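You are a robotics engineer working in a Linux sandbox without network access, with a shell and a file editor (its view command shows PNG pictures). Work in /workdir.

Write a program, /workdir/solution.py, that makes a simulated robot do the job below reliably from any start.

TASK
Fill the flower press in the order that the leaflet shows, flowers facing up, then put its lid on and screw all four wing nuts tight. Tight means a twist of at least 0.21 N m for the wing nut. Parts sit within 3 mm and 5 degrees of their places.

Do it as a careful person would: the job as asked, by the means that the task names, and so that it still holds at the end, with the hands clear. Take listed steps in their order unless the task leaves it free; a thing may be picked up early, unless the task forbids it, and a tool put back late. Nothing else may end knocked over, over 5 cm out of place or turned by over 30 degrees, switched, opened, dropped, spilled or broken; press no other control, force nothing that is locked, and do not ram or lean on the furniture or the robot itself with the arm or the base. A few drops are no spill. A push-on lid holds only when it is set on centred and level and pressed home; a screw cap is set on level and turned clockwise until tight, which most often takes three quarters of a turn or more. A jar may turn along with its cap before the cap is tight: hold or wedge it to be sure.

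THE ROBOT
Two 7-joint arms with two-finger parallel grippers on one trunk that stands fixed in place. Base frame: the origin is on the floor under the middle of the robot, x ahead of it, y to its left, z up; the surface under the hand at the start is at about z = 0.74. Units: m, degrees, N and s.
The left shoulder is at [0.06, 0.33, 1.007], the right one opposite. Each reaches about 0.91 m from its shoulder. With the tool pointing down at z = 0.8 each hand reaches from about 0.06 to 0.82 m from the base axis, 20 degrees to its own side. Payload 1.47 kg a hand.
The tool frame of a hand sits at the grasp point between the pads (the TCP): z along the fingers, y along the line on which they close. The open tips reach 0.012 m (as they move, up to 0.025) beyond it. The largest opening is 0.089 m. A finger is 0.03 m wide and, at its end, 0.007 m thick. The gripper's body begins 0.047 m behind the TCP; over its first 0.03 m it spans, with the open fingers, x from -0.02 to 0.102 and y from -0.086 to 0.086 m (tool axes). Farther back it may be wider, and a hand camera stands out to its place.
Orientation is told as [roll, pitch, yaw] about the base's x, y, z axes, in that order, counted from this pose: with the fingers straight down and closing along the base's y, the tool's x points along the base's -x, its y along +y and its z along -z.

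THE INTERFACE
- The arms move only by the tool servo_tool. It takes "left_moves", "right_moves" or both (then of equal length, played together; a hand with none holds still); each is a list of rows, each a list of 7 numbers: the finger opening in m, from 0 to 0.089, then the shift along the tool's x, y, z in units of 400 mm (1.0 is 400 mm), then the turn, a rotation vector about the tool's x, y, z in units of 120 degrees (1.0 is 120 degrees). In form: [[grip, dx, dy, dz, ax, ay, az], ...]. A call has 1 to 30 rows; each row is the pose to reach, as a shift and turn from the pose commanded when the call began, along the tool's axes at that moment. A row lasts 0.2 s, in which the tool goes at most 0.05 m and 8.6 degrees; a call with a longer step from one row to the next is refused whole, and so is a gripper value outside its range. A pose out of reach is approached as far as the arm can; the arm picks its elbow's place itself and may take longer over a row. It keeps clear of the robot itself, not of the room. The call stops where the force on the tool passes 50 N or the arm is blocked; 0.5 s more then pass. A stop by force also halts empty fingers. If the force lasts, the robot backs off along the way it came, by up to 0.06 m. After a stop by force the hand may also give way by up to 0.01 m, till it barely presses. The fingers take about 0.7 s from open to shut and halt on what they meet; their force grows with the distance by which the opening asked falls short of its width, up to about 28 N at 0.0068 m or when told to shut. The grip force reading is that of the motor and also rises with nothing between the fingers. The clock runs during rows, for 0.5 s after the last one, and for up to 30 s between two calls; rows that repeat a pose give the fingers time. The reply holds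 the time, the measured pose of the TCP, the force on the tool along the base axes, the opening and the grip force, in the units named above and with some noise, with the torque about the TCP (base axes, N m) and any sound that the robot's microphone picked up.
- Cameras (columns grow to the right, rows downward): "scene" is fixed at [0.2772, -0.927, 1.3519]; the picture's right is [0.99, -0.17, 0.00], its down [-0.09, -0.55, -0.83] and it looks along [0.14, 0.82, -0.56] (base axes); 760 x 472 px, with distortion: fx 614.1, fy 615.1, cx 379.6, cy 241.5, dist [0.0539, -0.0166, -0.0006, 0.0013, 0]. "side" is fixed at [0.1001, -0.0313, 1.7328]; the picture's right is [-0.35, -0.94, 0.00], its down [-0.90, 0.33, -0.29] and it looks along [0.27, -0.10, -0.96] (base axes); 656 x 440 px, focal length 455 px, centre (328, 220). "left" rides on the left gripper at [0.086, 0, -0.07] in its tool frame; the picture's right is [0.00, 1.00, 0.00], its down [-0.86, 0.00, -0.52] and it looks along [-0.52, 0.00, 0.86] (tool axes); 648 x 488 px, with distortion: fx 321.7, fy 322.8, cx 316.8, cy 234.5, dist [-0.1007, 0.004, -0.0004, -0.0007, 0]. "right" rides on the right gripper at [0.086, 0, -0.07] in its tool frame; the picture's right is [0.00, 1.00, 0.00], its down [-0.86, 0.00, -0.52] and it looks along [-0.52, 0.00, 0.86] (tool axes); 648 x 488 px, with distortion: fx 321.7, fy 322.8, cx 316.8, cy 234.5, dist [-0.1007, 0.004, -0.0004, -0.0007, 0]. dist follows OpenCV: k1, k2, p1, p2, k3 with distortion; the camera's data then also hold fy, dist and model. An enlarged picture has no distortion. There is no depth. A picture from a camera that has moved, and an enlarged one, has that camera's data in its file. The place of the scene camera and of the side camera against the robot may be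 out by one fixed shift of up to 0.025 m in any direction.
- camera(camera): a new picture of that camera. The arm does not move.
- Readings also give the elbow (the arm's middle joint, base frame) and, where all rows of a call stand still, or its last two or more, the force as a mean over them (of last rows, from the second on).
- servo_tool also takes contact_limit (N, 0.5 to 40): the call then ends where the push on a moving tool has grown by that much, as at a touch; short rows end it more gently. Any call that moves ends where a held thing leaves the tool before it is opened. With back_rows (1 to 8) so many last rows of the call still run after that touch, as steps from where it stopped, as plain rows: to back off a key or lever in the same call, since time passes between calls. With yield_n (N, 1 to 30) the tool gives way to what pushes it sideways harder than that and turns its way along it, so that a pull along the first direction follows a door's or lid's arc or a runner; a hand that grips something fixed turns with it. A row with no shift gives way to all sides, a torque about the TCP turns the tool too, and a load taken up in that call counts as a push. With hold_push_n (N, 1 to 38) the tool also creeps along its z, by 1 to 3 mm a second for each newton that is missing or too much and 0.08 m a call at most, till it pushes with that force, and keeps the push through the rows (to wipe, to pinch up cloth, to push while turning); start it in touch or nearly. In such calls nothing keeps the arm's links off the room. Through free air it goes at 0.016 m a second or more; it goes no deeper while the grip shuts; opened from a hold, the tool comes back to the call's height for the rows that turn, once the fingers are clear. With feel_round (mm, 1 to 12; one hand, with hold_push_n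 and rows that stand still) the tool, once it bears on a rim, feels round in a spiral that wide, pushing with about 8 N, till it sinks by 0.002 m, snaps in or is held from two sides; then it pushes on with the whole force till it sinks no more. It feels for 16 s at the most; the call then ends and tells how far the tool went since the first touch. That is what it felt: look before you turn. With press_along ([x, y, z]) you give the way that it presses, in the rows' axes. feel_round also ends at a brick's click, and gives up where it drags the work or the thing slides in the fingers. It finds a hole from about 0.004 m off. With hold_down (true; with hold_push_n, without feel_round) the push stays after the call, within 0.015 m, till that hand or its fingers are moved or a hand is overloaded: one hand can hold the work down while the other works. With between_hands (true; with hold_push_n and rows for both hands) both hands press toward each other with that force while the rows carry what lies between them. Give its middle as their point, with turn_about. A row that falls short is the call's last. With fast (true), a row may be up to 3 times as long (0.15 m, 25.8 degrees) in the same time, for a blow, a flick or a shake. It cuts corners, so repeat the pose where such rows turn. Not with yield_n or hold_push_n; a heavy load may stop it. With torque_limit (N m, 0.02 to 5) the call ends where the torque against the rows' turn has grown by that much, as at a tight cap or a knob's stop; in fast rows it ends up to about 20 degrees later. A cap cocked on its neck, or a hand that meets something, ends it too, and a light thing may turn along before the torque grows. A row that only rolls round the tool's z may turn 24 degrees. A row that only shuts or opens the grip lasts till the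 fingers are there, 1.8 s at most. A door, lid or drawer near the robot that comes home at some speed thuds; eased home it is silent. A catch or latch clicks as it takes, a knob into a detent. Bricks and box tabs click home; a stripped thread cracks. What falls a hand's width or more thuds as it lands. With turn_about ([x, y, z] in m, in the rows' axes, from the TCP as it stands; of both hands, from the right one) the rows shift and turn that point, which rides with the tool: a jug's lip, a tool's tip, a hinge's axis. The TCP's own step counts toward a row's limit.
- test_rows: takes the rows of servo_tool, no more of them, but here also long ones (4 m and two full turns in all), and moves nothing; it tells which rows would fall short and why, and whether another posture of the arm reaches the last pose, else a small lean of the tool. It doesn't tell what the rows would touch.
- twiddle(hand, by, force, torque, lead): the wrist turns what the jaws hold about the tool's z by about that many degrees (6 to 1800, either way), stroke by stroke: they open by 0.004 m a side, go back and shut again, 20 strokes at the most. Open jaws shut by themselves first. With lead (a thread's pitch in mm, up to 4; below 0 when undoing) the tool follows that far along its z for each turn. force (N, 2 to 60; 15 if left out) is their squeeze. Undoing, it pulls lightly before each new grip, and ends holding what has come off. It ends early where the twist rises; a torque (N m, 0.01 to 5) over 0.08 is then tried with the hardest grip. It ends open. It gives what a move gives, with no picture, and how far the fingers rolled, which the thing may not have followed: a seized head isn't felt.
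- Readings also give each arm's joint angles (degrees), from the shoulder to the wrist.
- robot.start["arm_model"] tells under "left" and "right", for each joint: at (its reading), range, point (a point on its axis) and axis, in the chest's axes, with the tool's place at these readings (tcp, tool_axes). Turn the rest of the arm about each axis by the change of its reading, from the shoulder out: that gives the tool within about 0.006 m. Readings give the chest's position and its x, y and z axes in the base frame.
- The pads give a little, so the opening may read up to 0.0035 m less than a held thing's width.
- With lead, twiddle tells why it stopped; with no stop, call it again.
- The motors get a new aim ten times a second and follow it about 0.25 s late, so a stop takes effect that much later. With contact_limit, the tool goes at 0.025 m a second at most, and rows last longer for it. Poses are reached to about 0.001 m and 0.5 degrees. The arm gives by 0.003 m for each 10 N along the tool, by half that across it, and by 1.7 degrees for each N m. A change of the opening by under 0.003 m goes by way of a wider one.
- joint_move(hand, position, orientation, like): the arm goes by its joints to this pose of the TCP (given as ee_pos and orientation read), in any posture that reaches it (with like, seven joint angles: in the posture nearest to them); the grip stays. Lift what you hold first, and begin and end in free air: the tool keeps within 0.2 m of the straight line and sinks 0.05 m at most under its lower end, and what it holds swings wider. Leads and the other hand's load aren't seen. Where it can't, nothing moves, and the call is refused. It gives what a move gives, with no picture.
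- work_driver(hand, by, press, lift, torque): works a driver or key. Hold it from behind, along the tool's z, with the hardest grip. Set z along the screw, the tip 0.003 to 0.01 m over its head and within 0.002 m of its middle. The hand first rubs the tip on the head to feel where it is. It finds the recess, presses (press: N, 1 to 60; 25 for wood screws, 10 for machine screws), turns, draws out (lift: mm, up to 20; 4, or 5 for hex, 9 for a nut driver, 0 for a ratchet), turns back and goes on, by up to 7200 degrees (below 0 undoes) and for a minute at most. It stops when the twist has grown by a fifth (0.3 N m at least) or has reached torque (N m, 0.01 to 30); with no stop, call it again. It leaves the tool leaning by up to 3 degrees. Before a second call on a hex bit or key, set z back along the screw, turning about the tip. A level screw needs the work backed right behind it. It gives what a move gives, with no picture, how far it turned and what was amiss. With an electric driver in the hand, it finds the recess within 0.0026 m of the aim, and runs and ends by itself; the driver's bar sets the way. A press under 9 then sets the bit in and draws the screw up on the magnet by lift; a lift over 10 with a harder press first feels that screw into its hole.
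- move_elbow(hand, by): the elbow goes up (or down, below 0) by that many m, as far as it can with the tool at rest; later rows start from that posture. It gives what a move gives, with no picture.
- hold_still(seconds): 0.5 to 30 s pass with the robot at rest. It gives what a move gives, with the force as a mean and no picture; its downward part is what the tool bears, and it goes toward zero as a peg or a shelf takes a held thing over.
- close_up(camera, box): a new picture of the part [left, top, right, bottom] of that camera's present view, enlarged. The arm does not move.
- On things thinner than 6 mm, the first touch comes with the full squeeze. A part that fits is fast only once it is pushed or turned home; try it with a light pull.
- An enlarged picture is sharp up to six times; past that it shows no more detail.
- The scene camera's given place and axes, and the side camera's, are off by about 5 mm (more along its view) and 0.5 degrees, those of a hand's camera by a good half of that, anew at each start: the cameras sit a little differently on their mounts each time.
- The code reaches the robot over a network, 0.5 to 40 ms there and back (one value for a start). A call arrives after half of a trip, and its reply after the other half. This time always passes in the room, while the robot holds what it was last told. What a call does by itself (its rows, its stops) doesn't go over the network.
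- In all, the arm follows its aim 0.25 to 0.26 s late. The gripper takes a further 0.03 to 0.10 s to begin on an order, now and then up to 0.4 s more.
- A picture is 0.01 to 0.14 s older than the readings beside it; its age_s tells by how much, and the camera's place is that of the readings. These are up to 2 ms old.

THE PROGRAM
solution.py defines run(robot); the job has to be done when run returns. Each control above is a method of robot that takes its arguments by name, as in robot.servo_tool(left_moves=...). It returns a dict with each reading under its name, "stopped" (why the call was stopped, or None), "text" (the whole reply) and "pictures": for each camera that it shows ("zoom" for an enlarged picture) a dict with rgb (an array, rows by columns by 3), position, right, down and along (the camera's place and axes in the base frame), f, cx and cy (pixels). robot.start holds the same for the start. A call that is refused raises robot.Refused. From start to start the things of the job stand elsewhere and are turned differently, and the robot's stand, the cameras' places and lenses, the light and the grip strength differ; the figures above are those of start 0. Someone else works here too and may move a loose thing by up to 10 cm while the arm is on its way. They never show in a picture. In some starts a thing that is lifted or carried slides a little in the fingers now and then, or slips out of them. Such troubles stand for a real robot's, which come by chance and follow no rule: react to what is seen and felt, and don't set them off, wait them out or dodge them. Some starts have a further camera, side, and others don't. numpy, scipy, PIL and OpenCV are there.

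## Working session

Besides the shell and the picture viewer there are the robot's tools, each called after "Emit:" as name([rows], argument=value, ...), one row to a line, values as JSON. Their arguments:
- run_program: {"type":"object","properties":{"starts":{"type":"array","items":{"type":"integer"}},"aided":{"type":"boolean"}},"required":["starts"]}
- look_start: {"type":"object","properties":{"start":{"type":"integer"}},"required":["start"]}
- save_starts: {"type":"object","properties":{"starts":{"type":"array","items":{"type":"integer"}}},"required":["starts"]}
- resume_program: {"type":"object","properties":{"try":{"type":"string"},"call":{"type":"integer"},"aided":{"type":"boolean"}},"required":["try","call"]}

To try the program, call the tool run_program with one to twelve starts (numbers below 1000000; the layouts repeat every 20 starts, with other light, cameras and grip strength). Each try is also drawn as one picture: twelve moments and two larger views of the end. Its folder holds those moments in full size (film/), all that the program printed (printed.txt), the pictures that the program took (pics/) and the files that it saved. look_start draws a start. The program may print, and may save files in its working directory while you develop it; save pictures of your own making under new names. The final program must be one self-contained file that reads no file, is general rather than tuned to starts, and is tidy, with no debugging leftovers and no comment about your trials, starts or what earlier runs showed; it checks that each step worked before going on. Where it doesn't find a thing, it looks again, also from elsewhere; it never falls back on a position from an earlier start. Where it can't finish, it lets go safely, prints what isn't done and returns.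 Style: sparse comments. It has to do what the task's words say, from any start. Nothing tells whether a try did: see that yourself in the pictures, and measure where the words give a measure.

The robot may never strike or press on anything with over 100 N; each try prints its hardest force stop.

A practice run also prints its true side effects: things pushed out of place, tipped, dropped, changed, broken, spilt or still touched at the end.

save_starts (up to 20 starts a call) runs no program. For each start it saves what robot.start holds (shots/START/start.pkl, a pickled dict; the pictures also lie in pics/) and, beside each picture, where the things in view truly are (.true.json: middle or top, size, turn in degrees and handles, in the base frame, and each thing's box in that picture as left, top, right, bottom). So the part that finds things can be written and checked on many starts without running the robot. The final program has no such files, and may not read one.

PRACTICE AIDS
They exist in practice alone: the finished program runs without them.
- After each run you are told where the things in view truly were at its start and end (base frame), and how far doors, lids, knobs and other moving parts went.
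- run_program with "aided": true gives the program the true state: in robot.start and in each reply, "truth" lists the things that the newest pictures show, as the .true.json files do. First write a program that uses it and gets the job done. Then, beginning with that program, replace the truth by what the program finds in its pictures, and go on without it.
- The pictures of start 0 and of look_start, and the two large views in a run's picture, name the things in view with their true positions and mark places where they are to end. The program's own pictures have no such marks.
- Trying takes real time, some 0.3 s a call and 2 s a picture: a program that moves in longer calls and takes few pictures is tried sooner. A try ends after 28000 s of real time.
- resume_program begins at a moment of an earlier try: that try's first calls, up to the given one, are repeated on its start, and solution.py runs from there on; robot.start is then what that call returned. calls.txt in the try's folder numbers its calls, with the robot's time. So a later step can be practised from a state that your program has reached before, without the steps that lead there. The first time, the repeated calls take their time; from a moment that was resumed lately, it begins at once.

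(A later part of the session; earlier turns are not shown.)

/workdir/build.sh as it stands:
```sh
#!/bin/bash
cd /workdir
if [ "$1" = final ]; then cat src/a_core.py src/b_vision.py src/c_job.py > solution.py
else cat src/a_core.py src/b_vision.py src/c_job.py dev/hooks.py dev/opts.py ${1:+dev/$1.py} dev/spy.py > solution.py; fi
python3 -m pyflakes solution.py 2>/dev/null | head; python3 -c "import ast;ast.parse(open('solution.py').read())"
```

```bash
cd /workdir && cat src/b_vision.py
```

```text
def outline(corners, z=0.0, piece=0.01, closed=True):
    """A counter-clockwise outline as short pieces: both ends and a point 1 m out from the middle."""
    points = [vec(x, y, z) for x, y in corners]
    pieces = []
    for a, b in zip(points, points[1:] + points[:1] * closed):
        marks = np.linspace(a, b, max(1, round(np.linalg.norm(b - a) / piece)) + 1)
        pieces += [(p, q, (p + q) / 2 + unit(np.cross(b - a, Z))) for p, q in zip(marks, marks[1:])]
    return np.array(pieces)


def all_round(shape):
    return np.concatenate([shape @ rot(Z, 90 * k).T for k in range(4)])


def circle(x, y, radius, count=8):
    return [(x + radius * np.cos(a), y + radius * np.sin(a)) for a in np.arange(count) * 2 * np.pi / count]


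def split(shape):
    middle = shape[:, :2].mean(1)
    return middle, shape[:, 2] - middle


FLAT = SHEET_HALF - CHAMFER
SHEET = all_round(outline([(SHEET_HALF, -FLAT), (SHEET_HALF, FLAT), (FLAT, SHEET_HALF)], closed=False))
TURNS = [Pose(R=rot(Z, turn)) for turn in (0, 90, -90, 180)]
OVER = Pose(R=rot(Y, 180))
STANDING = Pose((0, 0, SHEET_HALF), rot(Y, -90))
SIDES = all_round(outline([(PLATE_HALF, -0.035), (PLATE_HALF, 0.035)], closed=False))
STOPS = all_round(outline([(0.074, 0.045), (0.074, 0.074), (0.045, 0.074)], closed=False))
BASE = np.concatenate([SIDES, STOPS])
RIM = all_round(outline([(PLATE_HALF, -0.06), (PLATE_HALF, 0.06)], closed=False))
BOLT_TIP = outline(circle(0, 0, 0.002, 12))
BOLT_TIPS = all_round(BOLT_TIP + (BOLT_AT, BOLT_AT, BOLT_HEIGHT))
HOLES = all_round(outline(circle(BOLT_AT, BOLT_AT, 0.0042, 12)[::-1]))
HELD_LID = np.concatenate([HOLES, RIM[np.abs(RIM[:, 0, 0]) > 0.065]])
BAR = outline([(0.009, -0.055), (0.009, 0.055), (-0.009, 0.055), (-0.009, -0.055)], 0.016)
WOOD, BROWN = vec(1.47, 1, 0.62), 0.16
FLOWERS = {"pansy": vec(0, -1, 1), "fern": vec(-1, 1, 0), "marigold": vec(1, 0, -1)}
FLOWER_CELLS = (0, 0), (44, -104), (44, 0)


def warmth(rgb):
    return (rgb[..., 0] - rgb[..., 2]) / (rgb[..., 0] + rgb[..., 2] + 20)


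def wood_edge(inner, outer):
    return np.clip((warmth(inner) - warmth(outer)) / 0.3, -1, 1)


def any_edge(inner, outer):
    change = np.linalg.norm(inner - outer, axis=-1) / (np.linalg.norm(inner + outer, axis=-1) + 40)
    return change / (change + 0.03)


def brown_edge(inner, outer):
    return any_edge(inner, outer) * (warmth(inner) > BROWN)


def card_edge(inner, outer):
    """A brown edge whose inner side is plain, unlike wood."""
    return brown_edge(inner, outer) * (1 - any_edge(inner, np.roll(inner, 1, -2)))


def white_edge(inner, outer):
    return any_edge(inner, outer) * (np.abs(warmth(inner) - 0.04) < 0.13) * (inner[..., 1] > outer[..., 1])


def scan(view, pose, shape, spread, step, edge, count=1):
    """The best (score, pose) pairs on a grid of shifts and turns, by the contrast across an outline."""
    middle, normal = split(shape)
    probes = np.stack([middle - 0.8 * step * normal, middle + 0.8 * step * normal])
    xs, ys, turns = (np.linspace(-s, s, 2 * int(np.ceil(s / d)) + 1)
                     for s, d in zip(spread, (step, step, np.degrees(step / 0.06))))
    scores = np.zeros((len(xs), len(ys), len(turns)))
    for (i, x), (k, turn) in itertools.product(enumerate(xs), enumerate(turns)):
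        points = (pose.slid(x, 0, turn) @ probes)[:, None] + ys[:, None, None] * pose.R[:, 1]
        inner, outer = map(view.sample, view.project(points))
        scores[i, :, k] = np.nan_to_num(edge(inner, outer)).mean(1)
    found = []
    for _ in range(count):
        i, j, k = np.unravel_index(scores.argmax(), scores.shape)
        found.append((scores[i, j, k], pose.slid(xs[i], ys[j], turns[k])))
        scores[np.hypot(xs[:, None] - xs[i], ys - ys[j]) < 0.04] = -1
    return found


def trace(view, shape, reach):
    """Where the first sharp edge crosses each piece: which pieces have one, its pixel, its normal in m per pixel."""
    (middle, outward), ends = split(shape), view.project(shape[:, :2])
    tangent = ends[:, 1] - ends[:, 0]
    side = tangent[:, ::-1] * (1, -1) / np.linalg.norm(tangent, axis=1, keepdims=True)
    side *= np.sign((side * (view.project(middle + 0.001 * outward) - view.project(middle))).sum(1, keepdims=True))
    scale = np.linalg.norm(middle - view.camera.p, axis=1, keepdims=True) / view.focal[0]
    across = np.linspace(-1, 1, 41) * np.maximum(reach / scale, 5)
    strips = np.linspace(ends[:, 0], ends[:, 1], 9)[1:-1, :, None] + across[..., None] * side[:, None]
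    slope = np.linalg.norm(np.gradient(np.mean([view.sample(s) for s in strips], 0), axis=1), axis=-1)
    slope = ndimage.gaussian_filter1d(np.nan_to_num(slope), 1.5, axis=1)
    peaks = (slope == ndimage.maximum_filter1d(slope, 7, axis=1)) & (slope >= 0.4 * slope.max(1, keepdims=True))
    peak = peaks.argmax(1)
    height = slope[np.arange(len(peak)), peak]
    weight = np.maximum(slope - 0.7 * height[:, None], 0) * (np.abs(np.arange(41) - peak[:, None]) <= 6) + 1e-9
    seen = (peak > 2) & (peak < 38) & (height > 2 * np.percentile(slope, 25, 1)) & (slope.min(1) > 0)
    spot = ends.mean(1) + side * ((weight * across).sum(1) / weight.sum(1))[:, None]
    return seen, spot[seen], (side * scale)[seen]


def refine(views, pose, shape, reach, free=(0, 1, 5)):
    """The pose that lays an outline, slightly grown or shrunk, on the pictures' edges; the share that agrees."""
    def moved(d):
        step = np.zeros(6)
        step[list(free)] = d[:-1]
        return pose @ Pose(step[:3] / 1000, Rotation.from_rotvec(step[3:], degrees=True).as_matrix())

    def misses(d):
        points = moved(d) @ (middle + outward * d[-1] / 1000)
        parts = [((view.project(points[seen]) - pixels) * normals).sum(1)
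                 for view, (seen, pixels, normals) in zip(views, edges)]
        return np.append(1000 * np.concatenate(parts), 0.3 * len(views) * d[-1])

    middle, outward = split(shape)
    for width in (reach, 0.6 * reach):
        edges = [trace(view, pose @ shape, width) for view in views]
        scales = np.concatenate([np.linalg.norm(normals, axis=1) for _, _, normals in edges])
        if len(scales) < 8:
            return pose, 0.0
        rough = least_squares(misses, np.zeros(len(free) + 1), loss="soft_l1", f_scale=0.3)
        fit = least_squares(misses, rough.x, loss="cauchy", f_scale=0.2)
        pose = moved(fit.x)
    return pose, (np.abs(fit.fun[:-1]) < 1500 * scales).sum() / len(shape) / len(views)


def locate(view, guess, shape, shift, turn, step=0.001, edge=any_edge):
    pose = scan(view, guess, shape, (shift, shift, turn), step, edge)[0][1]
    return refine([view], pose, shape, min(2.5 * step, 0.001 + step))


def hunt(views, shape, edge, area, spread, count, guess=None):
    """Plates that lie in this area at any slope, as (share of edges that agrees, pose), by a random search."""
    def frames(d):
        slope = Rotation.from_rotvec(d[:, 3:] * (1, 1, 0))
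        return (slope * Rotation.from_rotvec(d[:, 3:] * Z)).as_matrix()

    def contrast(d, reach):
        probes = np.stack([middle - reach * normal, middle + reach * normal])[:, None] @ frames(d).transpose(0, 2, 1)
        probes += d[:, None, :3]
        return sum(np.nan_to_num(edge(*map(view.sample, view.project(probes)))).mean(1) for view in views)

    middle, normal = split(shape[::2])
    random = np.random.default_rng(0)
    slope = random.normal(size=(count, 2)) * random.choice((0.2, 0.2, 0.6), (count, 1))
    height = 0.06 * np.sin(np.linalg.norm(slope, axis=1)) + random.uniform(-0.004, 0.018, count)
    places = np.c_[random.uniform(-1, 1, (count, 2)) * spread, height]
    d = np.c_[area @ places, slope, random.uniform(0, np.pi / 2, count)]
    scores = np.concatenate([contrast(part, 0.009) for part in np.array_split(d, count // 5000 + 1)])
    d = d[np.argsort(-scores)[:150]]
    if guess:
        slope = swing(Z, guess.R[:, 2])
        d[-10:] = *guess.p, *np.radians(turn_of(slope)[:2]), np.radians(heading((slope.T @ guess.R)[:, 0]))
    strides = np.outer(np.linspace(0, 1.5, 24), (0.4, 0.4, 0.4, 8, 8, 6))
    for reach in np.geomspace(0.008, 0.0012, 20):
        steps = random.normal(size=(len(d), 24, 6)) * reach * strides
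        scores = contrast((d[:, None] + steps).reshape(-1, 6), reach).reshape(len(d), -1)
        d = d + steps[np.arange(len(d)), scores.argmax(1)]
    found, d = [], d[np.argsort(-scores.max(1))]
    while len(d) and len(found) < 6:
        found.append(refine(views, Pose(d[0, :3], frames(d)[0]), shape, 0.0025, range(6))[::-1])
        d = d[np.abs((d - d[0])[:, :5] / (0.01, 0.01, 0.01, 0.15, 0.15)).max(1) > 1]
    found.sort(key=lambda pair: -pair[0])
    return [(agreed, pose) for k, (agreed, pose) in enumerate(found)
            if all(np.linalg.norm(pose.p - better.p) > 0.005 for _, better in found[:k])]


def follow_slide(view, tool, held, shape):
    """The pose in the hand of a thing that may have slid between the fingers; the share of edges that agrees."""
    pads = tool @ Pose(R=rot(X, 90))
    thing = pads.inverse() @ tool @ held
    shape = thing @ shape
    shifted = refine([view], scan(view, pads, shape, (0.065, 0, 0), 0.001, any_edge)[0][1], shape, 0.002, [0])
    tipped = locate(view, scan(view, pads, shape, (0.065, 0.02, 20), 0.002, any_edge)[0][1], shape, 0.003, 3)
    slid, agreed = tipped if tipped[1] > shifted[1] + 0.1 else shifted
    return tool.inverse() @ slid @ thing, agreed


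def find_base(view, area, spread):
    """The best match in this area for the top of the press's base, known by the stops at its corners; (score, pose)."""
    rough = [pose for _, pose in scan(view, area, BASE[::2], spread, 0.005, wood_edge, 4)]
    return max((scan(view, pose, BASE, (0.006, 0.006, 5), 0.002, wood_edge)[0] for pose in rough),
               key=lambda found: found[0])


def far_sides(view, base):
    """The top edges of the base that stand against the board in this view."""
    middle, normal = split(SIDES)
    return SIDES[((base.inverse() @ view.camera.p - middle) * normal).sum(1) < 0]


def calibrate(views, base, height_doubt):
    """The error of a hand camera's mount and the pose of the base, from views of the base."""
    def unpack(d):
        mount = Pose(d[:3] / 1000, Rotation.from_rotvec(d[3:6], degrees=True).as_matrix())
        return mount, base.slid(d[6] / 1000, d[7] / 1000, d[8], d[9] / 1000), vec(1 + d[10] / 66, 1 + d[10] / 66, 1)

    def misses(d):
        mount, pose, size = unpack(d)
        parts = [((view.project(pose @ (middle * size), view.given @ mount) - pixels) * normals).sum(1)
                 for view, (middle, pixels, normals) in zip(views, edges)]
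        miss = 1000 * np.concatenate(parts)
        doubt = d / (2, 2, 4, 0.2, 0.2, 0.2, 20, 20, 20, height_doubt, 0.3)
        return np.concatenate([miss / (1 + (miss / outlier) ** 2) ** 0.4, 0.25 * doubt])

    scans = [[scan(view, base + z * Z, BASE, (0.018, 0.018, 2), 0.0015, wood_edge)[0] for view in views]
             for z in np.linspace(-0.016, 0.016, 7)]
    poses = [pose for _, pose in max(scans, key=lambda found: sum(score for score, _ in found))]
    d = np.zeros(11)
    for reach, outlier in ((0.003, 3.0), (0.0015, 0.4)):
        edges = []
        for view, pose in zip(views, poses):
            sides = far_sides(view, pose)
            seen, pixels, normals = trace(view, pose @ sides, reach)
            edges.append((split(sides)[0][seen], pixels, normals))
        fit = least_squares(misses, d)
        d = fit.x
        mount, pose, _ = unpack(d)
        poses = [pose] * len(views)
        for view in views:
            view.camera = view.given @ mount
    if (np.abs(fit.fun[:-11]) < 0.3).sum() < 12 * len(views):
        raise Trouble("the base of the press is not seen clearly")
    return mount, pose


def colour_balance(views, base):
    """The gains that give the wood of the base its usual colour."""
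    wood = np.nanmedian([view.flat(base, (0.04, 0.04), 0.004)[0] for view in views], (0, 1, 2))
    return WOOD * wood[1] / wood


def read_leaflet(view, base):
    """The flowers in the order of the leaflet's steps, told by where the violet and the green one are drawn."""
    def bloom(ink):
        ink = cv2.GaussianBlur(np.maximum(ink, 0), (0, 0), 2.5)
        lone = ink - np.max([ndimage.shift(ink, step, order=1, mode="nearest") for step in circle(0, 0, 13)], 0)
        return ndimage.maximum_filter(lone, 19) / max(lone.max(), 0.03)

    def match(order):
        cells = dict(zip(order, FLOWER_CELLS))
        return np.minimum(violet, ndimage.shift(leafy, np.subtract(cells["pansy"], cells["fern"]), order=0)).max()

    slant = base @ Pose((0.29, 0, 0.116), rot(Y, -54) @ rot(Z, 180))
    page = np.nan_to_num(view.flat(slant, (0.19, 0.33), 0.002)[0])
    red, green, blue = np.moveaxis(page / (cv2.blur(cv2.dilate(page, np.ones((25, 25))), (15, 15)) + 10), -1, 0)
    violet, leafy = bloom(blue - green), bloom(np.min([green - blue, 0.15 + 4 * (green - red), 0.95 - red], 0))
    *_, second, best = sorted(itertools.permutations(FLOWERS), key=match)
    return best if match(best) > max(0.5, 1.5 * match(second)) else None


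def kind_of(view, sheet):
    """What the upper face of a plate shows: "wood", "card", the name of a flower, or None."""
    face, _ = view.flat(sheet, (0.05, 0.05), 0.002)
    middle, border = face[8:-8, 8:-8], face[10:-10, [0, 1, -2, -1]].reshape(-1, 3)
    paper = np.nanmedian(border, 0)
    if warmth(paper) > BROWN:
        green = np.nan_to_num(middle[..., 1]) + 1
        return "card" if np.median(np.abs(green / cv2.GaussianBlur(green, (0, 0), 4) - 1)) < 0.029 else "wood"
    shade = np.nan_to_num(middle.reshape(-1, 3) / paper, nan=1)
    ink = shade[shade.min(1) < 0.7]
    if len(ink) < 0.2 * len(shade):
        return None
    pansy, fern, marigold = np.array(list(FLOWERS.values())) @ ink.T / (ink.sum(1) + 0.3)
    shares = {"pansy": np.mean(pansy > 0.1), "fern": 0.7 * np.mean(fern > 0.03),
              "marigold": np.mean((marigold > 0.15) & (fern < -0.05))}
    return max(shares, key=shares.get) if max(shares.values()) > 0.25 else None


def print_of(view, sheet):
    """The pattern on a sheet's face, in a form fit for comparing."""
    face = np.nan_to_num(view.flat(sheet, (0.046, 0.046), 0.002)[0])
    ink = cv2.GaussianBlur(np.clip(face / (np.percentile(face, 85, (0, 1)) + 1), 0.3, 0.8), (0, 0), 1)
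    return unit(ink - ink.mean((0, 1)) + 1e-9)


def find_sheets(view, area, spread):
    """The sheets that stand on edge in this area of the board: (kind, pose of the sheet)."""
    shape, sheets = STANDING @ SHEET, []
    for score, rough in scan(view, area, shape, spread, 0.003, any_edge, 6):
        foot, agreed = locate(view, rough, shape[shape[:, 0, 2] > 0.035], 0.004, 4)
        kind = kind_of(view, foot @ STANDING) if score > 0.6 and agreed > 0.62 else None
        if kind == "wood":
            kind = "card" if agreed > 0.78 else None
        if kind and all(np.linalg.norm((foot @ STANDING).p - other.p) > 0.04 for _, other in sheets):
            sheets.append((kind, foot @ STANDING))
    return sheets


def along_bar(views, lid):
    """The pose of the lid's top, turned so that its y runs along the bar."""
    return max((lid.slid(0, 0, turn) for turn in (0, 90)),
               key=lambda way: sum(scan(view, way, BAR, (0.003, 0.003, 0), 0.001, any_edge)[0][0] for view in views))


WING = vec((6, 1), (14, 8), (15, 10), (15, 14.8), (13.7, 16.6), (10.4, 17), (8, 15.5), (5.3, 8)) / 1000
NUT = [np.array([(x, y, z) for x, y in circle(0, 0, 0.0063, 16) for z in (0, 0.0076)]),
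       *(np.array([(side * u, y, v) for u, v in WING for y in (-0.0014, 0.0014)]) for side in (1, -1))]
HUB_MIDDLE, NUT_MIDDLE, WING_TIPS = vec(0, 0, 0.0038), vec(0, 0, 0.008), vec(0, 0, 0.0124)


def yellowness(rgb):
    return (rgb[..., 1] - rgb[..., 2]) / (np.abs(rgb[..., 0] - rgb[..., 2]) + 5)


def deep_brass(rgb):
    """How surely these colours are brass and not even wood, by their lack of blue."""
    return ndimage.grey_opening(np.nan_to_num(np.clip((0.54 - rgb[..., 2] / (rgb[..., 1] + 1)) / 0.08, 0, 1)), 5)


def any_brass(rgb):
    metal = np.clip((warmth(rgb) - 0.2) / 0.14, 0, 1) * np.clip((yellowness(rgb) - 0.43) / 0.07, 0, 1)
    bright = rgb[..., 1] - np.median(rgb[..., 1])
    glint = ((rgb[..., 1] > 235) & (bright > 40)) | ((yellowness(rgb) > 0.72) & (warmth(rgb) > 0.05) & (bright > 25))
    return np.maximum(metal, glint)


def distant_brass(rgb):
    glint = (yellowness(rgb) > 0.72) & (warmth(rgb) > 0.08)
    return np.maximum(np.clip((warmth(rgb) - 0.1) / 0.2, 0, 1) * np.clip((yellowness(rgb) - 0.46) / 0.08, 0, 1), glint)


def silhouette(view, parts, size):
    image = np.zeros(size, np.uint8)
    for part in parts:
        pixels = np.clip((view.project(part) - 0.5) * 8, -1e5, 1e5).astype(np.int32)
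        cv2.fillConvexPoly(image, cv2.convexHull(pixels), 255, cv2.LINE_AA, 4)
    return image.astype(np.float32) / 255


def nut_match(views, masks, pose, margin=13):
    """From 0 to 1, how well the brass in the pictures fills a nut's shape and ends at its border."""
    total = 0.0
    for view, mask in zip(views, masks):
        inside = silhouette(view, [pose @ part for part in NUT], mask.shape)
        border = cv2.dilate(inside, np.ones((margin, margin))) - inside
        total += (inside * mask).sum() / (inside.sum() + (border * mask).sum() + 1)
    return total / len(views)


def blob_middle(views, masks, near):
    """The point where the patches of brass nearest to a point meet in these views."""
    crosses, sides = [], []
    for view, mask in zip(views, masks):
        solid = ndimage.binary_opening(ndimage.binary_closing(mask > 0.7, iterations=3), iterations=3)
        _, _, stats, centres = cv2.connectedComponentsWithStats(solid.astype(np.uint8))
        longest, area = stats[:, 2:4].max(1), stats[:, 4]
        pixels = 2 * centres[(area > 200) & (area > 0.12 * longest ** 2) & (longest < 160)] + 0.5
        if not len(pixels):
            return near
        pixel = pixels[np.linalg.norm(pixels - view.project(near), axis=1).argmin()]
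        ray = unit(view.camera.R @ np.append((pixel - view.centre) / view.focal, 1))
        crosses.append(np.eye(3) - np.outer(ray, ray))
        sides.append(crosses[-1] @ view.camera.p)
    return np.linalg.solve(np.sum(crosses, 0), np.sum(sides, 0))


def fit_nut(views, near, brass):
    """The pose of a nut (origin under the hub, x along the wings) that lies near this point, and the match."""
    def pose_of(d):
        R = rot(Z, 5 * d[3]) @ rot(X, 5 * d[4]) @ rot(Y, 5 * d[5])
        return Pose(middle + d[:3] / 1000 - R @ NUT_MIDDLE, R)

    def improve(d, size, rounds):
        corners = d + size * np.vstack([np.zeros(6), np.eye(6)])
        fit = minimize(lambda d: -nut_match(views, masks, pose_of(d)), d, method="Nelder-Mead",
                       options={"initial_simplex": corners, "maxfev": rounds, "xatol": 0.05})
        return fit.fun, fit.x

    masks = [cv2.resize(brass(view.rgb), None, fx=0.5, fy=0.5, interpolation=cv2.INTER_AREA) for view in views]
    middle, results = blob_middle(views, masks, near), []
    for lean, span in (0, 180), (90, 360), (119, 360), (180, 180):
        guesses = [vec(0, 0, 0, yaw / 5, lean / 5, 0) for yaw in range(0, span, 10)]
        results.append(improve(max(guesses, key=lambda d: nut_match(views, masks, pose_of(d))), 1.5, 250))
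    pose = pose_of(improve(min(results, key=lambda result: result[0])[1], 0.8, 400)[1])
    return pose, nut_match(views, masks, pose, 37)


def brass_spots(view, plane, half, brass):
    """Small lone patches of brass on a plane, as (score, point)."""
    image, points = view.flat(plane, half, 0.001)
    distance = np.hypot(*np.mgrid[-24:25, -24:25])
    core, ring = (mask / mask.sum() for mask in (distance < 7.5, (distance > 17) & (distance < 24)))
    score = cv2.filter2D(np.nan_to_num(brass(image)), -1, core - 1.5 * ring, borderType=cv2.BORDER_CONSTANT)
    peaks = (score == ndimage.maximum_filter(score, 25)) & (score > 0.2)
    return list(zip(score[peaks], points[peaks]))


def warm_points(view, plane, half):
    """The points of a plane where brass or wood is seen."""
    image, points = view.flat(plane, half, 0.002)
    return points[warmth(image) > 0.28]


def clutter_round(view, plate, plane):
    """The points of a plane where brass or wood is seen beside a sheet."""
    points = warm_points(view, plane, (0.16, 0.16))
    eye, local = plate.inverse() @ view.camera.p, plate.inverse() @ points
    x, y, _ = np.abs(eye + (local - eye) * eye[2] / (eye - local)[:, 2:]).T
    return points[(np.maximum(x, y) > SHEET_HALF + 0.003) | (x + y > SHEET_HALF + FLAT + 0.004)]


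def nut_on_bolt(view, base, corner):
    """The heading of the wings of the nut on this bolt, or None if it bears no nut."""
    def colours(points):
        return np.nan_to_num(view.sample(view.project(bolt @ points)))

    def brass_at(points):
        rgb = colours(points)
        yellow = np.clip((yellowness(rgb) - yellowness(wood) - 0.02) / 0.08, 0, 1) * (warmth(rgb) > 0.15)
        return np.maximum(yellow, rgb[..., 1] > 1.2 * wood[1])

    bolt = base.slid(*np.multiply(corner, BOLT_AT), z=BOLT_HEIGHT)
    wood = np.percentile(colours(np.array([[(x, y, -0.007) for x, y in circle(0, 0, 0.0105, 36)]]))[0], 60, 0)
    if brass_at(np.array([[(x, y, 0.003) for x, y in circle(0, 0, 0.0052, 24)]])).mean() < 0.35:
        return None
    wings = vec(*[(u, y, 11) for u in range(-14, 15, 2) for y in (-1, 0, 1) if abs(u) > 7]) / 1000
    fill = brass_at(np.array([wings @ rot(Z, yaw).T for yaw in range(180)])).mean(1)
    return base.yaw + ndimage.gaussian_filter1d(fill, 4, mode="wrap").argmax()
```

```bash
cd /workdir && ./build.sh final && cp solution.py final_040.py && wc -l solution.py && grep -n -E "open\(|pickle|truth|print\(" solution.py
```

```text
1793 solution.py
1788:            print(f"Not done: {', '.join(list(steps)[k:])} ({trouble})")
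```

Emit:
run_program(starts=[264,265,266,267,268,269,270,271,272,273,274,275], aided=false)

```text
start 264: the program ran to its end; ended at 1488 s after 746 calls; force stops 0; side effects: none; picture: runs/040_start264/film.png
truly, at the start (base frame, m): corrugated card middle [0.46, 0.19, 0.808], turned -90.0 degrees; pansy blotter middle [0.615, -0.31, 0.808], turned -90.0 degrees; corrugated card middle [0.535, 0.19, 0.808], turned -90.0 degrees; fern blotter middle [0.54, -0.45, 0.808], turned -90.0 degrees; corrugated card middle [0.61, 0.19, 0.808], turned -90.0 degrees; marigold blotter middle [0.465, -0.325, 0.808], turned -90.0 degrees; flower press lid middle [0.485, 0.029, 0.76], turned 82.0 degrees; wing nut middle [0.699, 0.143, 0.756], turned -58.0 degrees; wing nut middle [0.713, -0.199, 0.756], turned 38.0 degrees; wing nut middle [0.595, 0.024, 0.756], turned -87.0 degrees; wing nut middle [0.425, -0.428, 0.756], turned 157.0 degrees; flower press base middle [0.58, -0.135, 0.768], turned -90.0 degrees; flower press drawing board middle [0.57, -0.135, 0.75], turned -90.0 degrees
truly, at the end (base frame, m): corrugated card middle [0.58, -0.133, 0.768], turned -90.0 degrees; pansy blotter middle [0.58, -0.133, 0.761], turned -91.0 degrees; corrugated card middle [0.58, -0.133, 0.763], turned -91.0 degrees; fern blotter middle [0.58, -0.133, 0.766], turned -91.0 degrees; corrugated card middle [0.58, -0.133, 0.758], turned -91.0 degrees; marigold blotter middle [0.58, -0.133, 0.771], turned -90.0 degrees; flower press lid middle [0.579, -0.134, 0.784], turned 89.0 degrees; wing nut middle [0.632, -0.188, 0.789], turned 148.0 degrees; wing nut middle [0.528, -0.08, 0.789], turned -19.0 degrees; wing nut middle [0.634, -0.082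, 0.789], turned 165.0 degrees; wing nut middle [0.526, -0.186, 0.789], turned -34.0 degrees

start 265: the program ran to its end; ended at 1183 s after 585 calls; force stops 0; side effects: none; picture: runs/040_start265/film.png
truly, at the start (base frame, m): corrugated card middle [0.31, 0.19, 0.808], turned -90.0 degrees; pansy blotter middle [0.465, -0.31, 0.808], turned -90.0 degrees; corrugated card middle [0.385, 0.19, 0.808], turned -90.0 degrees; fern blotter middle [0.39, -0.45, 0.808], turned -90.0 degrees; corrugated card middle [0.46, 0.19, 0.808], turned -90.0 degrees; marigold blotter middle [0.315, -0.325, 0.808], turned -90.0 degrees; flower press lid middle [0.422, 0.032, 0.76], turned 160.0 degrees; wing nut middle [0.249, -0.15, 0.748], turned -48.0 degrees; wing nut middle [0.412, -0.272, 0.756], turned 135.0 degrees; wing nut middle [0.533, -0.324, 0.756], turned 76.0 degrees; wing nut middle [0.437, -0.521, 0.756], turned 6.0 degrees; flower press base middle [0.43, -0.135, 0.768], turned -90.0 degrees; flower press drawing board middle [0.42, -0.135, 0.75], turned -90.0 degrees; flower press leaflet middle [0.727, -0.174, 0.873], turned -92.0 degrees
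truly, at the end (base frame, m): corrugated card middle [0.428, -0.135, 0.768], turned -90.0 degrees; pansy blotter middle [0.428, -0.134, 0.761], turned -89.0 degrees; corrugated card middle [0.428, -0.134, 0.763], turned -90.0 degrees; fern blotter middle [0.428, -0.135, 0.766], turned -89.0 degrees; corrugated card middle [0.428, -0.134, 0.758], turned -89.0 degrees; marigold blotter middle [0.428, -0.135, 0.771], turned -90.0 degrees; flower press lid middle [0.429, -0.135, 0.784], turned 90.0 degrees; wing nut middle [0.481, -0.189, 0.789], turned 162.0 degrees; wing nut middle [0.483, -0.083, 0.789], turned -2.0 degrees; wing nut middle [0.375, -0.187, 0.789], turned -18.0 degrees; wing nut middle [0.377, -0.081, 0.789], turned -3.0 degrees

start 266: the program ran to its end; ended at 1254 s after 631 calls; force stops 0; side effects: none; picture: runs/040_start266/film.png
truly, at the start (base frame, m): corrugated card middle [0.41, 0.14, 0.808], turned -90.0 degrees; pansy blotter middle [0.565, -0.36, 0.808], turned -90.0 degrees; corrugated card middle [0.485, 0.14, 0.808], turned -90.0 degrees; fern blotter middle [0.49, -0.5, 0.808], turned -90.0 degrees; corrugated card middle [0.56, 0.14, 0.808], turned -90.0 degrees; marigold blotter middle [0.415, -0.375, 0.808], turned -90.0 degrees; flower press lid middle [0.459, -0.02, 0.76], turned 20.0 degrees; wing nut middle [0.6, 0.074, 0.756], turned 10.0 degrees; wing nut middle [0.624, -0.16, 0.756], turned -77.0 degrees; wing nut middle [0.359, -0.407, 0.749], turned 164.0 degrees; wing nut middle [0.557, -0.464, 0.756], turned 58.0 degrees; flower press base middle [0.53, -0.185, 0.768], turned -90.0 degrees; flower press drawing board middle [0.52, -0.185, 0.75], turned -90.0 degrees
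truly, at the end (base frame, m): corrugated card middle [0.529, -0.184, 0.768], turned -91.0 degrees; pansy blotter middle [0.529, -0.184, 0.761], turned -91.0 degrees; corrugated card middle [0.529, -0.184, 0.763], turned -91.0 degrees; fern blotter middle [0.529, -0.184, 0.766], turned -91.0 degrees; corrugated card middle [0.529, -0.184, 0.758], turned -91.0 degrees; flower press lid middle [0.529, -0.184, 0.784], turned -91.0 degrees; wing nut middle [0.582, -0.238, 0.789], turned -41.0 degrees; wing nut middle [0.476, -0.237, 0.789], turned 154.0 degrees; wing nut middle [0.583, -0.132, 0.789], turned -11.0 degrees; wing nut middle [0.477, -0.131, 0.789], turned -7.0 degrees

start 267: the program ran to its end; ended at 1426 s after 736 calls; force stops 0; side effects: none; picture: runs/040_start267/film.png
truly, at the start (base frame, m): corrugated card middle [0.36, 0.29, 0.808], turned -90.0 degrees; pansy blotter middle [0.514, -0.21, 0.808], turned -90.0 degrees; corrugated card middle [0.435, 0.29, 0.808], turned -90.0 degrees; fern blotter middle [0.439, -0.35, 0.808], turned -90.0 degrees; corrugated card middle [0.51, 0.29, 0.808], turned -90.0 degrees; marigold blotter middle [0.364, -0.225, 0.808], turned -90.0 degrees; flower press lid middle [0.5, 0.133, 0.76], turned -90.0 degrees; wing nut middle [0.573, -0.067, 0.756], turned -81.0 degrees; wing nut middle [0.359, 0.153, 0.756], turned 71.0 degrees; wing nut middle [0.393, 0.09, 0.756], turned -135.0 degrees; wing nut middle [0.306, 0.215, 0.746], turned 96.0 degrees; flower press base middle [0.48, -0.035, 0.768], turned -90.0 degrees; flower press drawing board middle [0.47, -0.035, 0.75], turned -90.0 degrees; flower press leaflet middle [0.787, -0.02, 0.873], turned -84.0 degrees
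truly, at the end (base frame, m): corrugated card middle [0.481, -0.037, 0.768], turned -91.0 degrees; pansy blotter middle [0.481, -0.037, 0.761], turned -91.0 degrees; corrugated card middle [0.481, -0.036, 0.763], turned -91.0 degrees; fern blotter middle [0.481, -0.037, 0.766], turned -91.0 degrees; corrugated card middle [0.481, -0.036, 0.758], turned -90.0 degrees; marigold blotter middle [0.481, -0.037, 0.771], turned -91.0 degrees; flower press lid middle [0.481, -0.036, 0.784], turned -90.0 degrees; wing nut middle [0.427, -0.087, 0.789], turned 179.0 degrees; wing nut middle [0.533, -0.088, 0.789], turned 159.0 degrees; wing nut middle [0.534, 0.018, 0.789], turned -17.0 degrees; wing nut middle [0.428, 0.019, 0.789], turned -1.0 degrees

start 268: the program ran to its end; ended at 1340 s after 675 calls; force stops 0; side effects: none; picture: runs/040_start268/film.png
truly, at the start (base frame, m): corrugated card middle [0.36, 0.19, 0.808], turned -90.0 degrees; pansy blotter middle [0.514, -0.31, 0.808], turned -90.0 degrees; corrugated card middle [0.435, 0.19, 0.808], turned -90.0 degrees; fern blotter middle [0.439, -0.45, 0.808], turned -90.0 degrees; corrugated card middle [0.51, 0.19, 0.808], turned -90.0 degrees; marigold blotter middle [0.364, -0.325, 0.808], turned -90.0 degrees; flower press lid middle [0.5, 0.033, 0.76], turned -90.0 degrees; wing nut middle [0.365, -0.01, 0.756], turned 85.0 degrees; wing nut middle [0.298, 0.085, 0.745], turned 101.0 degrees; wing nut middle [0.566, -0.272, 0.756], turned -139.0 degrees; wing nut middle [0.473, -0.52, 0.756], turned -65.0 degrees; flower press base middle [0.48, -0.135, 0.768], turned -90.0 degrees; flower press drawing board middle [0.47, -0.135, 0.75], turned -90.0 degrees; flower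 press leaflet middle [0.77, -0.085, 0.873], turned -95.0 degrees
truly, at the end (base frame, m): corrugated card middle [0.479, -0.136, 0.768], turned -91.0 degrees; pansy blotter middle [0.479, -0.136, 0.761], turned -91.0 degrees; corrugated card middle [0.479, -0.136, 0.763], turned -91.0 degrees; fern blotter middle [0.479, -0.136, 0.766], turned -91.0 degrees; corrugated card middle [0.479, -0.136, 0.758], turned -91.0 degrees; marigold blotter middle [0.479, -0.136, 0.771], turned -91.0 degrees; flower press lid middle [0.479, -0.135, 0.784], turned -91.0 degrees; wing nut middle [0.533, -0.082, 0.789], turned -1.0 degrees; wing nut middle [0.531, -0.188, 0.789], turned 155.0 degrees; wing nut middle [0.425, -0.187, 0.789], turned 163.0 degrees; wing nut middle [0.427, -0.081, 0.789], turned -180.0 degrees

start 269: the program ran to its end; ended at 1528 s after 784 calls; force stops 0; side effects: none; picture: runs/040_start269/film.png
truly, at the start (base frame, m): corrugated card middle [0.31, 0.24, 0.808], turned -90.0 degrees; pansy blotter middle [0.464, -0.26, 0.808], turned -90.0 degrees; corrugated card middle [0.385, 0.24, 0.808], turned -90.0 degrees; fern blotter middle [0.389, -0.4, 0.808], turned -90.0 degrees; corrugated card middle [0.46, 0.24, 0.808], turned -90.0 degrees; marigold blotter middle [0.314, -0.275, 0.808], turned -90.0 degrees; flower press lid middle [0.45, 0.083, 0.76], turned -90.0 degrees; wing nut middle [0.348, 0.018, 0.756], turned -133.0 degrees; wing nut middle [0.252, 0.23, 0.745], turned -100.0 degrees; wing nut middle [0.32, 0.134, 0.756], turned 158.0 degrees; wing nut middle [0.351, -0.327, 0.756], turned -168.0 degrees; flower press base middle [0.43, -0.085, 0.768], turned -90.0 degrees; flower press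 drawing board middle [0.42, -0.085, 0.75], turned -90.0 degrees; flower press leaflet middle [0.719, -0.169, 0.873], turned -98.0 degrees
truly, at the end (base frame, m): corrugated card middle [0.428, -0.087, 0.768], turned -92.0 degrees; pansy blotter middle [0.428, -0.087, 0.761], turned -91.0 degrees; corrugated card middle [0.428, -0.087, 0.763], turned -92.0 degrees; fern blotter middle [0.429, -0.087, 0.766], turned -92.0 degrees; corrugated card middle [0.429, -0.087, 0.758], turned 88.0 degrees; marigold blotter middle [0.429, -0.087, 0.771], turned -91.0 degrees; flower press lid middle [0.429, -0.086, 0.784], turned 89.0 degrees; wing nut middle [0.375, -0.138, 0.789], turned -6.0 degrees; wing nut middle [0.376, -0.032, 0.789], turned 10.0 degrees; wing nut middle [0.481, -0.139, 0.789], turned -16.0 degrees; wing nut middle [0.482, -0.033, 0.789], turned -172.0 degrees

start 270: the program ran to its end; ended at 1285 s after 626 calls; force stops 0; side effects: none; picture: runs/040_start270/film.png
truly, at the start (base frame, m): corrugated card middle [0.51, 0.14, 0.808], turned -90.0 degrees; pansy blotter middle [0.665, -0.36, 0.808], turned -90.0 degrees; corrugated card middle [0.585, 0.14, 0.808], turned -90.0 degrees; fern blotter middle [0.59, -0.5, 0.808], turned -90.0 degrees; corrugated card middle [0.66, 0.14, 0.808], turned -90.0 degrees; marigold blotter middle [0.515, -0.375, 0.808], turned -90.0 degrees; flower press lid middle [0.69, -0.019, 0.76], turned 99.0 degrees; wing nut middle [0.701, -0.302, 0.756], turned -156.0 degrees; wing nut middle [0.557, -0.341, 0.756], turned -37.0 degrees; wing nut middle [0.448, -0.105, 0.748], turned -153.0 degrees; wing nut middle [0.565, -0.286, 0.756], turned 71.0 degrees; flower press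 base middle [0.63, -0.185, 0.768], turned -90.0 degrees; flower press drawing board middle [0.62, -0.185, 0.75], turned -90.0 degrees
truly, at the end (base frame, m): corrugated card middle [0.628, -0.183, 0.768], turned -92.0 degrees; pansy blotter middle [0.628, -0.183, 0.761], turned -92.0 degrees; corrugated card middle [0.628, -0.183, 0.763], turned -92.0 degrees; fern blotter middle [0.628, -0.183, 0.766], turned -92.0 degrees; corrugated card middle [0.628, -0.183, 0.758], turned -92.0 degrees; marigold blotter middle [0.629, -0.183, 0.771], turned -91.0 degrees; flower press lid middle [0.629, -0.184, 0.784], turned 90.0 degrees; wing nut middle [0.575, -0.237, 0.789], turned 142.0 degrees; wing nut middle [0.682, -0.132, 0.789], turned 170.0 degrees; wing nut middle [0.576, -0.131, 0.789], turned -12.0 degrees; wing nut middle [0.681, -0.238, 0.789], turned -38.0 degrees

start 271: the program ran to its end; ended at 1196 s after 584 calls; force stops 0; side effects: none; picture: runs/040_start271/film.png
truly, at the start (base frame, m): corrugated card middle [0.51, 0.19, 0.808], turned -90.0 degrees; pansy blotter middle [0.664, -0.31, 0.808], turned -90.0 degrees; corrugated card middle [0.585, 0.19, 0.808], turned -90.0 degrees; fern blotter middle [0.589, -0.45, 0.808], turned -90.0 degrees; corrugated card middle [0.66, 0.19, 0.808], turned -90.0 degrees; marigold blotter middle [0.514, -0.325, 0.808], turned -90.0 degrees; flower press lid middle [0.65, 0.033, 0.76], turned -90.0 degrees; wing nut middle [0.53, -0.048, 0.756], turned -41.0 degrees; wing nut middle [0.576, -0.339, 0.756], turned -35.0 degrees; wing nut middle [0.448, -0.231, 0.748], turned -139.0 degrees; wing nut middle [0.477, 0.118, 0.756], turned -103.0 degrees; flower press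 base middle [0.63, -0.135, 0.768], turned -90.0 degrees; flower press drawing board middle [0.62, -0.135, 0.75], turned -90.0 degrees
truly, at the end (base frame, m): corrugated card middle [0.63, -0.137, 0.768], turned -90.0 degrees; pansy blotter middle [0.63, -0.136, 0.761], turned -90.0 degrees; corrugated card middle [0.63, -0.136, 0.763], turned -90.0 degrees; fern blotter middle [0.63, -0.136, 0.766], turned -90.0 degrees; corrugated card middle [0.63, -0.137, 0.758], turned -90.0 degrees; marigold blotter middle [0.63, -0.137, 0.771], turned -90.0 degrees; flower press lid middle [0.63, -0.135, 0.784], turned 89.0 degrees; wing nut middle [0.579, -0.082, 0.789], turned 170.0 degrees; wing nut middle [0.683, -0.189, 0.789], turned 148.0 degrees; wing nut middle [0.685, -0.083, 0.789], turned 168.0 degrees; wing nut middle [0.577, -0.188, 0.789], turned 150.0 degrees

start 272: the program ran to its end; ended at 1236 s after 618 calls; force stops 0; side effects: none; picture: runs/040_start272/film.png
truly, at the start (base frame, m): corrugated card middle [0.41, 0.29, 0.808], turned -90.0 degrees; pansy blotter middle [0.564, -0.21, 0.808], turned -90.0 degrees; corrugated card middle [0.485, 0.29, 0.808], turned -90.0 degrees; fern blotter middle [0.489, -0.35, 0.808], turned -90.0 degrees; corrugated card middle [0.56, 0.29, 0.808], turned -90.0 degrees; marigold blotter middle [0.414, -0.225, 0.808], turned -90.0 degrees; flower press lid middle [0.55, 0.133, 0.76], turned -90.0 degrees; wing nut middle [0.459, -0.131, 0.756], turned -52.0 degrees; wing nut middle [0.592, 0.24, 0.756], turned -115.0 degrees; wing nut middle [0.399, -0.31, 0.756], turned -7.0 degrees; wing nut middle [0.346, -0.218, 0.748], turned -24.0 degrees; flower press base middle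 [0.53, -0.035, 0.768], turned -90.0 degrees; flower press drawing board middle [0.52, -0.035, 0.75], turned -90.0 degrees
truly, at the end (base frame, m): corrugated card middle [0.53, -0.034, 0.768], turned -90.0 degrees; pansy blotter middle [0.53, -0.034, 0.761], turned -90.0 degrees; corrugated card middle [0.53, -0.034, 0.763], turned -89.0 degrees; fern blotter middle [0.53, -0.034, 0.766], turned -89.0 degrees; corrugated card middle [0.53, -0.035, 0.758], turned -89.0 degrees; marigold blotter middle [0.531, -0.036, 0.771], turned -88.0 degrees; flower press lid middle [0.531, -0.036, 0.784], turned -90.0 degrees; wing nut middle [0.583, -0.089, 0.789], turned 167.0 degrees; wing nut middle [0.584, 0.017, 0.789], turned -172.0 degrees; wing nut middle [0.477, -0.088, 0.789], turned 168.0 degrees; wing nut middle [0.478, 0.018, 0.789], turned -176.0 degrees

start 273: the program ran to its end; ended at 1402 s after 710 calls; force stops 0; side effects: none; picture: runs/040_start273/film.png
truly, at the start (base frame, m): corrugated card middle [0.46, 0.24, 0.808], turned -90.0 degrees; pansy blotter middle [0.614, -0.26, 0.808], turned -90.0 degrees; corrugated card middle [0.535, 0.24, 0.808], turned -90.0 degrees; fern blotter middle [0.539, -0.4, 0.808], turned -90.0 degrees; corrugated card middle [0.61, 0.24, 0.808], turned -90.0 degrees; marigold blotter middle [0.464, -0.275, 0.808], turned -90.0 degrees; flower press lid middle [0.6, 0.083, 0.76], turned -90.0 degrees; wing nut middle [0.705, 0.047, 0.756], turned -6.0 degrees; wing nut middle [0.486, -0.108, 0.756], turned -145.0 degrees; wing nut middle [0.579, -0.281, 0.756], turned 151.0 degrees; wing nut middle [0.411, -0.267, 0.748], turned -118.0 degrees; flower press base middle [0.58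, -0.085, 0.768], turned -90.0 degrees; flower press drawing board middle [0.57, -0.085, 0.75], turned -90.0 degrees
truly, at the end (base frame, m): corrugated card middle [0.58, -0.084, 0.768], turned -89.0 degrees; pansy blotter middle [0.58, -0.084, 0.761], turned -89.0 degrees; corrugated card middle [0.58, -0.084, 0.763], turned -89.0 degrees; fern blotter middle [0.58, -0.084, 0.766], turned -89.0 degrees; corrugated card middle [0.58, -0.084, 0.758], turned -90.0 degrees; marigold blotter middle [0.58, -0.084, 0.771], turned -89.0 degrees; flower press lid middle [0.579, -0.085, 0.784], turned 90.0 degrees; wing nut middle [0.527, -0.032, 0.789], turned 177.0 degrees; wing nut middle [0.633, -0.033, 0.789], turned -10.0 degrees; wing nut middle [0.526, -0.138, 0.789], turned -35.0 degrees; wing nut middle [0.632, -0.139, 0.789], turned 151.0 degrees

start 274: the program ran to its end; ended at 1244 s after 639 calls; force stops 0; side effects: none; picture: runs/040_start274/film.png
truly, at the start (base frame, m): corrugated card middle [0.51, 0.19, 0.808], turned -90.0 degrees; pansy blotter middle [0.664, -0.31, 0.808], turned -90.0 degrees; corrugated card middle [0.585, 0.19, 0.808], turned -90.0 degrees; fern blotter middle [0.589, -0.45, 0.808], turned -90.0 degrees; corrugated card middle [0.66, 0.19, 0.808], turned -90.0 degrees; marigold blotter middle [0.514, -0.325, 0.808], turned -90.0 degrees; flower press lid middle [0.621, 0.038, 0.76], turned 12.0 degrees; wing nut middle [0.724, -0.102, 0.756], turned -142.0 degrees; wing nut middle [0.757, -0.05, 0.756], turned -38.0 degrees; wing nut middle [0.444, -0.341, 0.748], turned 128.0 degrees; wing nut middle [0.462, 0.092, 0.749], turned 59.0 degrees; flower press base middle [0.63, -0.135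, 0.768], turned -90.0 degrees; flower press drawing board middle [0.62, -0.135, 0.75], turned -90.0 degrees
truly, at the end (base frame, m): corrugated card middle [0.629, -0.136, 0.768], turned -90.0 degrees; pansy blotter middle [0.629, -0.136, 0.761], turned -91.0 degrees; corrugated card middle [0.629, -0.136, 0.763], turned -90.0 degrees; fern blotter middle [0.629, -0.136, 0.766], turned -91.0 degrees; corrugated card middle [0.63, -0.136, 0.758], turned -91.0 degrees; marigold blotter middle [0.629, -0.136, 0.771], turned -90.0 degrees; flower press lid middle [0.63, -0.135, 0.784], turned -90.0 degrees; wing nut middle [0.683, -0.083, 0.789], turned -21.0 degrees; wing nut middle [0.576, -0.188, 0.789], turned 164.0 degrees; wing nut middle [0.577, -0.082, 0.789], turned -7.0 degrees; wing nut middle [0.682, -0.189, 0.789], turned 151.0 degrees

start 275: the program ran to its end; ended at 1314 s after 665 calls; force stops 0; side effects: none; picture: runs/040_start275/film.png
truly, at the start (base frame, m): corrugated card middle [0.41, 0.29, 0.808], turned -90.0 degrees; pansy blotter middle [0.564, -0.21, 0.808], turned -90.0 degrees; corrugated card middle [0.485, 0.29, 0.808], turned -90.0 degrees; fern blotter middle [0.489, -0.35, 0.808], turned -90.0 degrees; corrugated card middle [0.56, 0.29, 0.808], turned -90.0 degrees; marigold blotter middle [0.414, -0.225, 0.808], turned -90.0 degrees; flower press lid middle [0.55, 0.133, 0.76], turned -90.0 degrees; wing nut middle [0.514, 0.266, 0.756], turned -79.0 degrees; wing nut middle [0.64, 0.026, 0.756], turned 178.0 degrees; wing nut middle [0.664, -0.199, 0.756], turned -13.0 degrees; wing nut middle [0.535, -0.292, 0.756], turned -144.0 degrees; flower press base middle [0.53, -0.035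, 0.768], turned -90.0 degrees; flower press drawing board middle [0.52, -0.035, 0.75], turned -90.0 degrees; flower press leaflet middle [0.814, -0.025, 0.873], turned -89.0 degrees
truly, at the end (base frame, m): corrugated card middle [0.528, -0.038, 0.768], turned -90.0 degrees; pansy blotter middle [0.528, -0.038, 0.761], turned -90.0 degrees; corrugated card middle [0.528, -0.038, 0.763], turned -90.0 degrees; fern blotter middle [0.528, -0.038, 0.766], turned -90.0 degrees; corrugated card middle [0.528, -0.038, 0.758], turned -90.0 degrees; marigold blotter middle [0.528, -0.038, 0.771], turned -90.0 degrees; flower press lid middle [0.527, -0.036, 0.784], turned 89.0 degrees; wing nut middle [0.582, 0.017, 0.789], turned 174.0 degrees; wing nut middle [0.58, -0.089, 0.789], turned 162.0 degrees; wing nut middle [0.474, -0.088, 0.789], turned 3.0 degrees; wing nut middle [0.476, 0.018, 0.789], turned -169.0 degrees
```

```bash
cd /workdir; head -5 runs/040_start275/calls.txt | cut -c1-300; ls runs/040_start275/pics | wc -l; for s in $(seq 264 275); do echo $s $(cat runs/040_start$s/printed.txt | wc -c) joint_moves $(grep -c joint_move runs/040_start$s/calls.txt) pics $(ls runs/040_start$s/pics/*.png | wc -l); done
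```

```text
1 2.2 s servo_tool
2 5.1 s joint_move
3 6.1 s hold_still
4 6.1 s camera
5 7.8 s servo_tool
160
264 0 joint_moves 42 pics 88
265 0 joint_moves 27 pics 66
266 0 joint_moves 32 pics 80
267 0 joint_moves 29 pics 72
268 0 joint_moves 34 pics 78
269 0 joint_moves 35 pics 100
270 0 joint_moves 29 pics 67
271 0 joint_moves 25 pics 66
272 0 joint_moves 28 pics 70
273 0 joint_moves 30 pics 88
274 0 joint_moves 26 pics 70
275 0 joint_moves 31 pics 80
```

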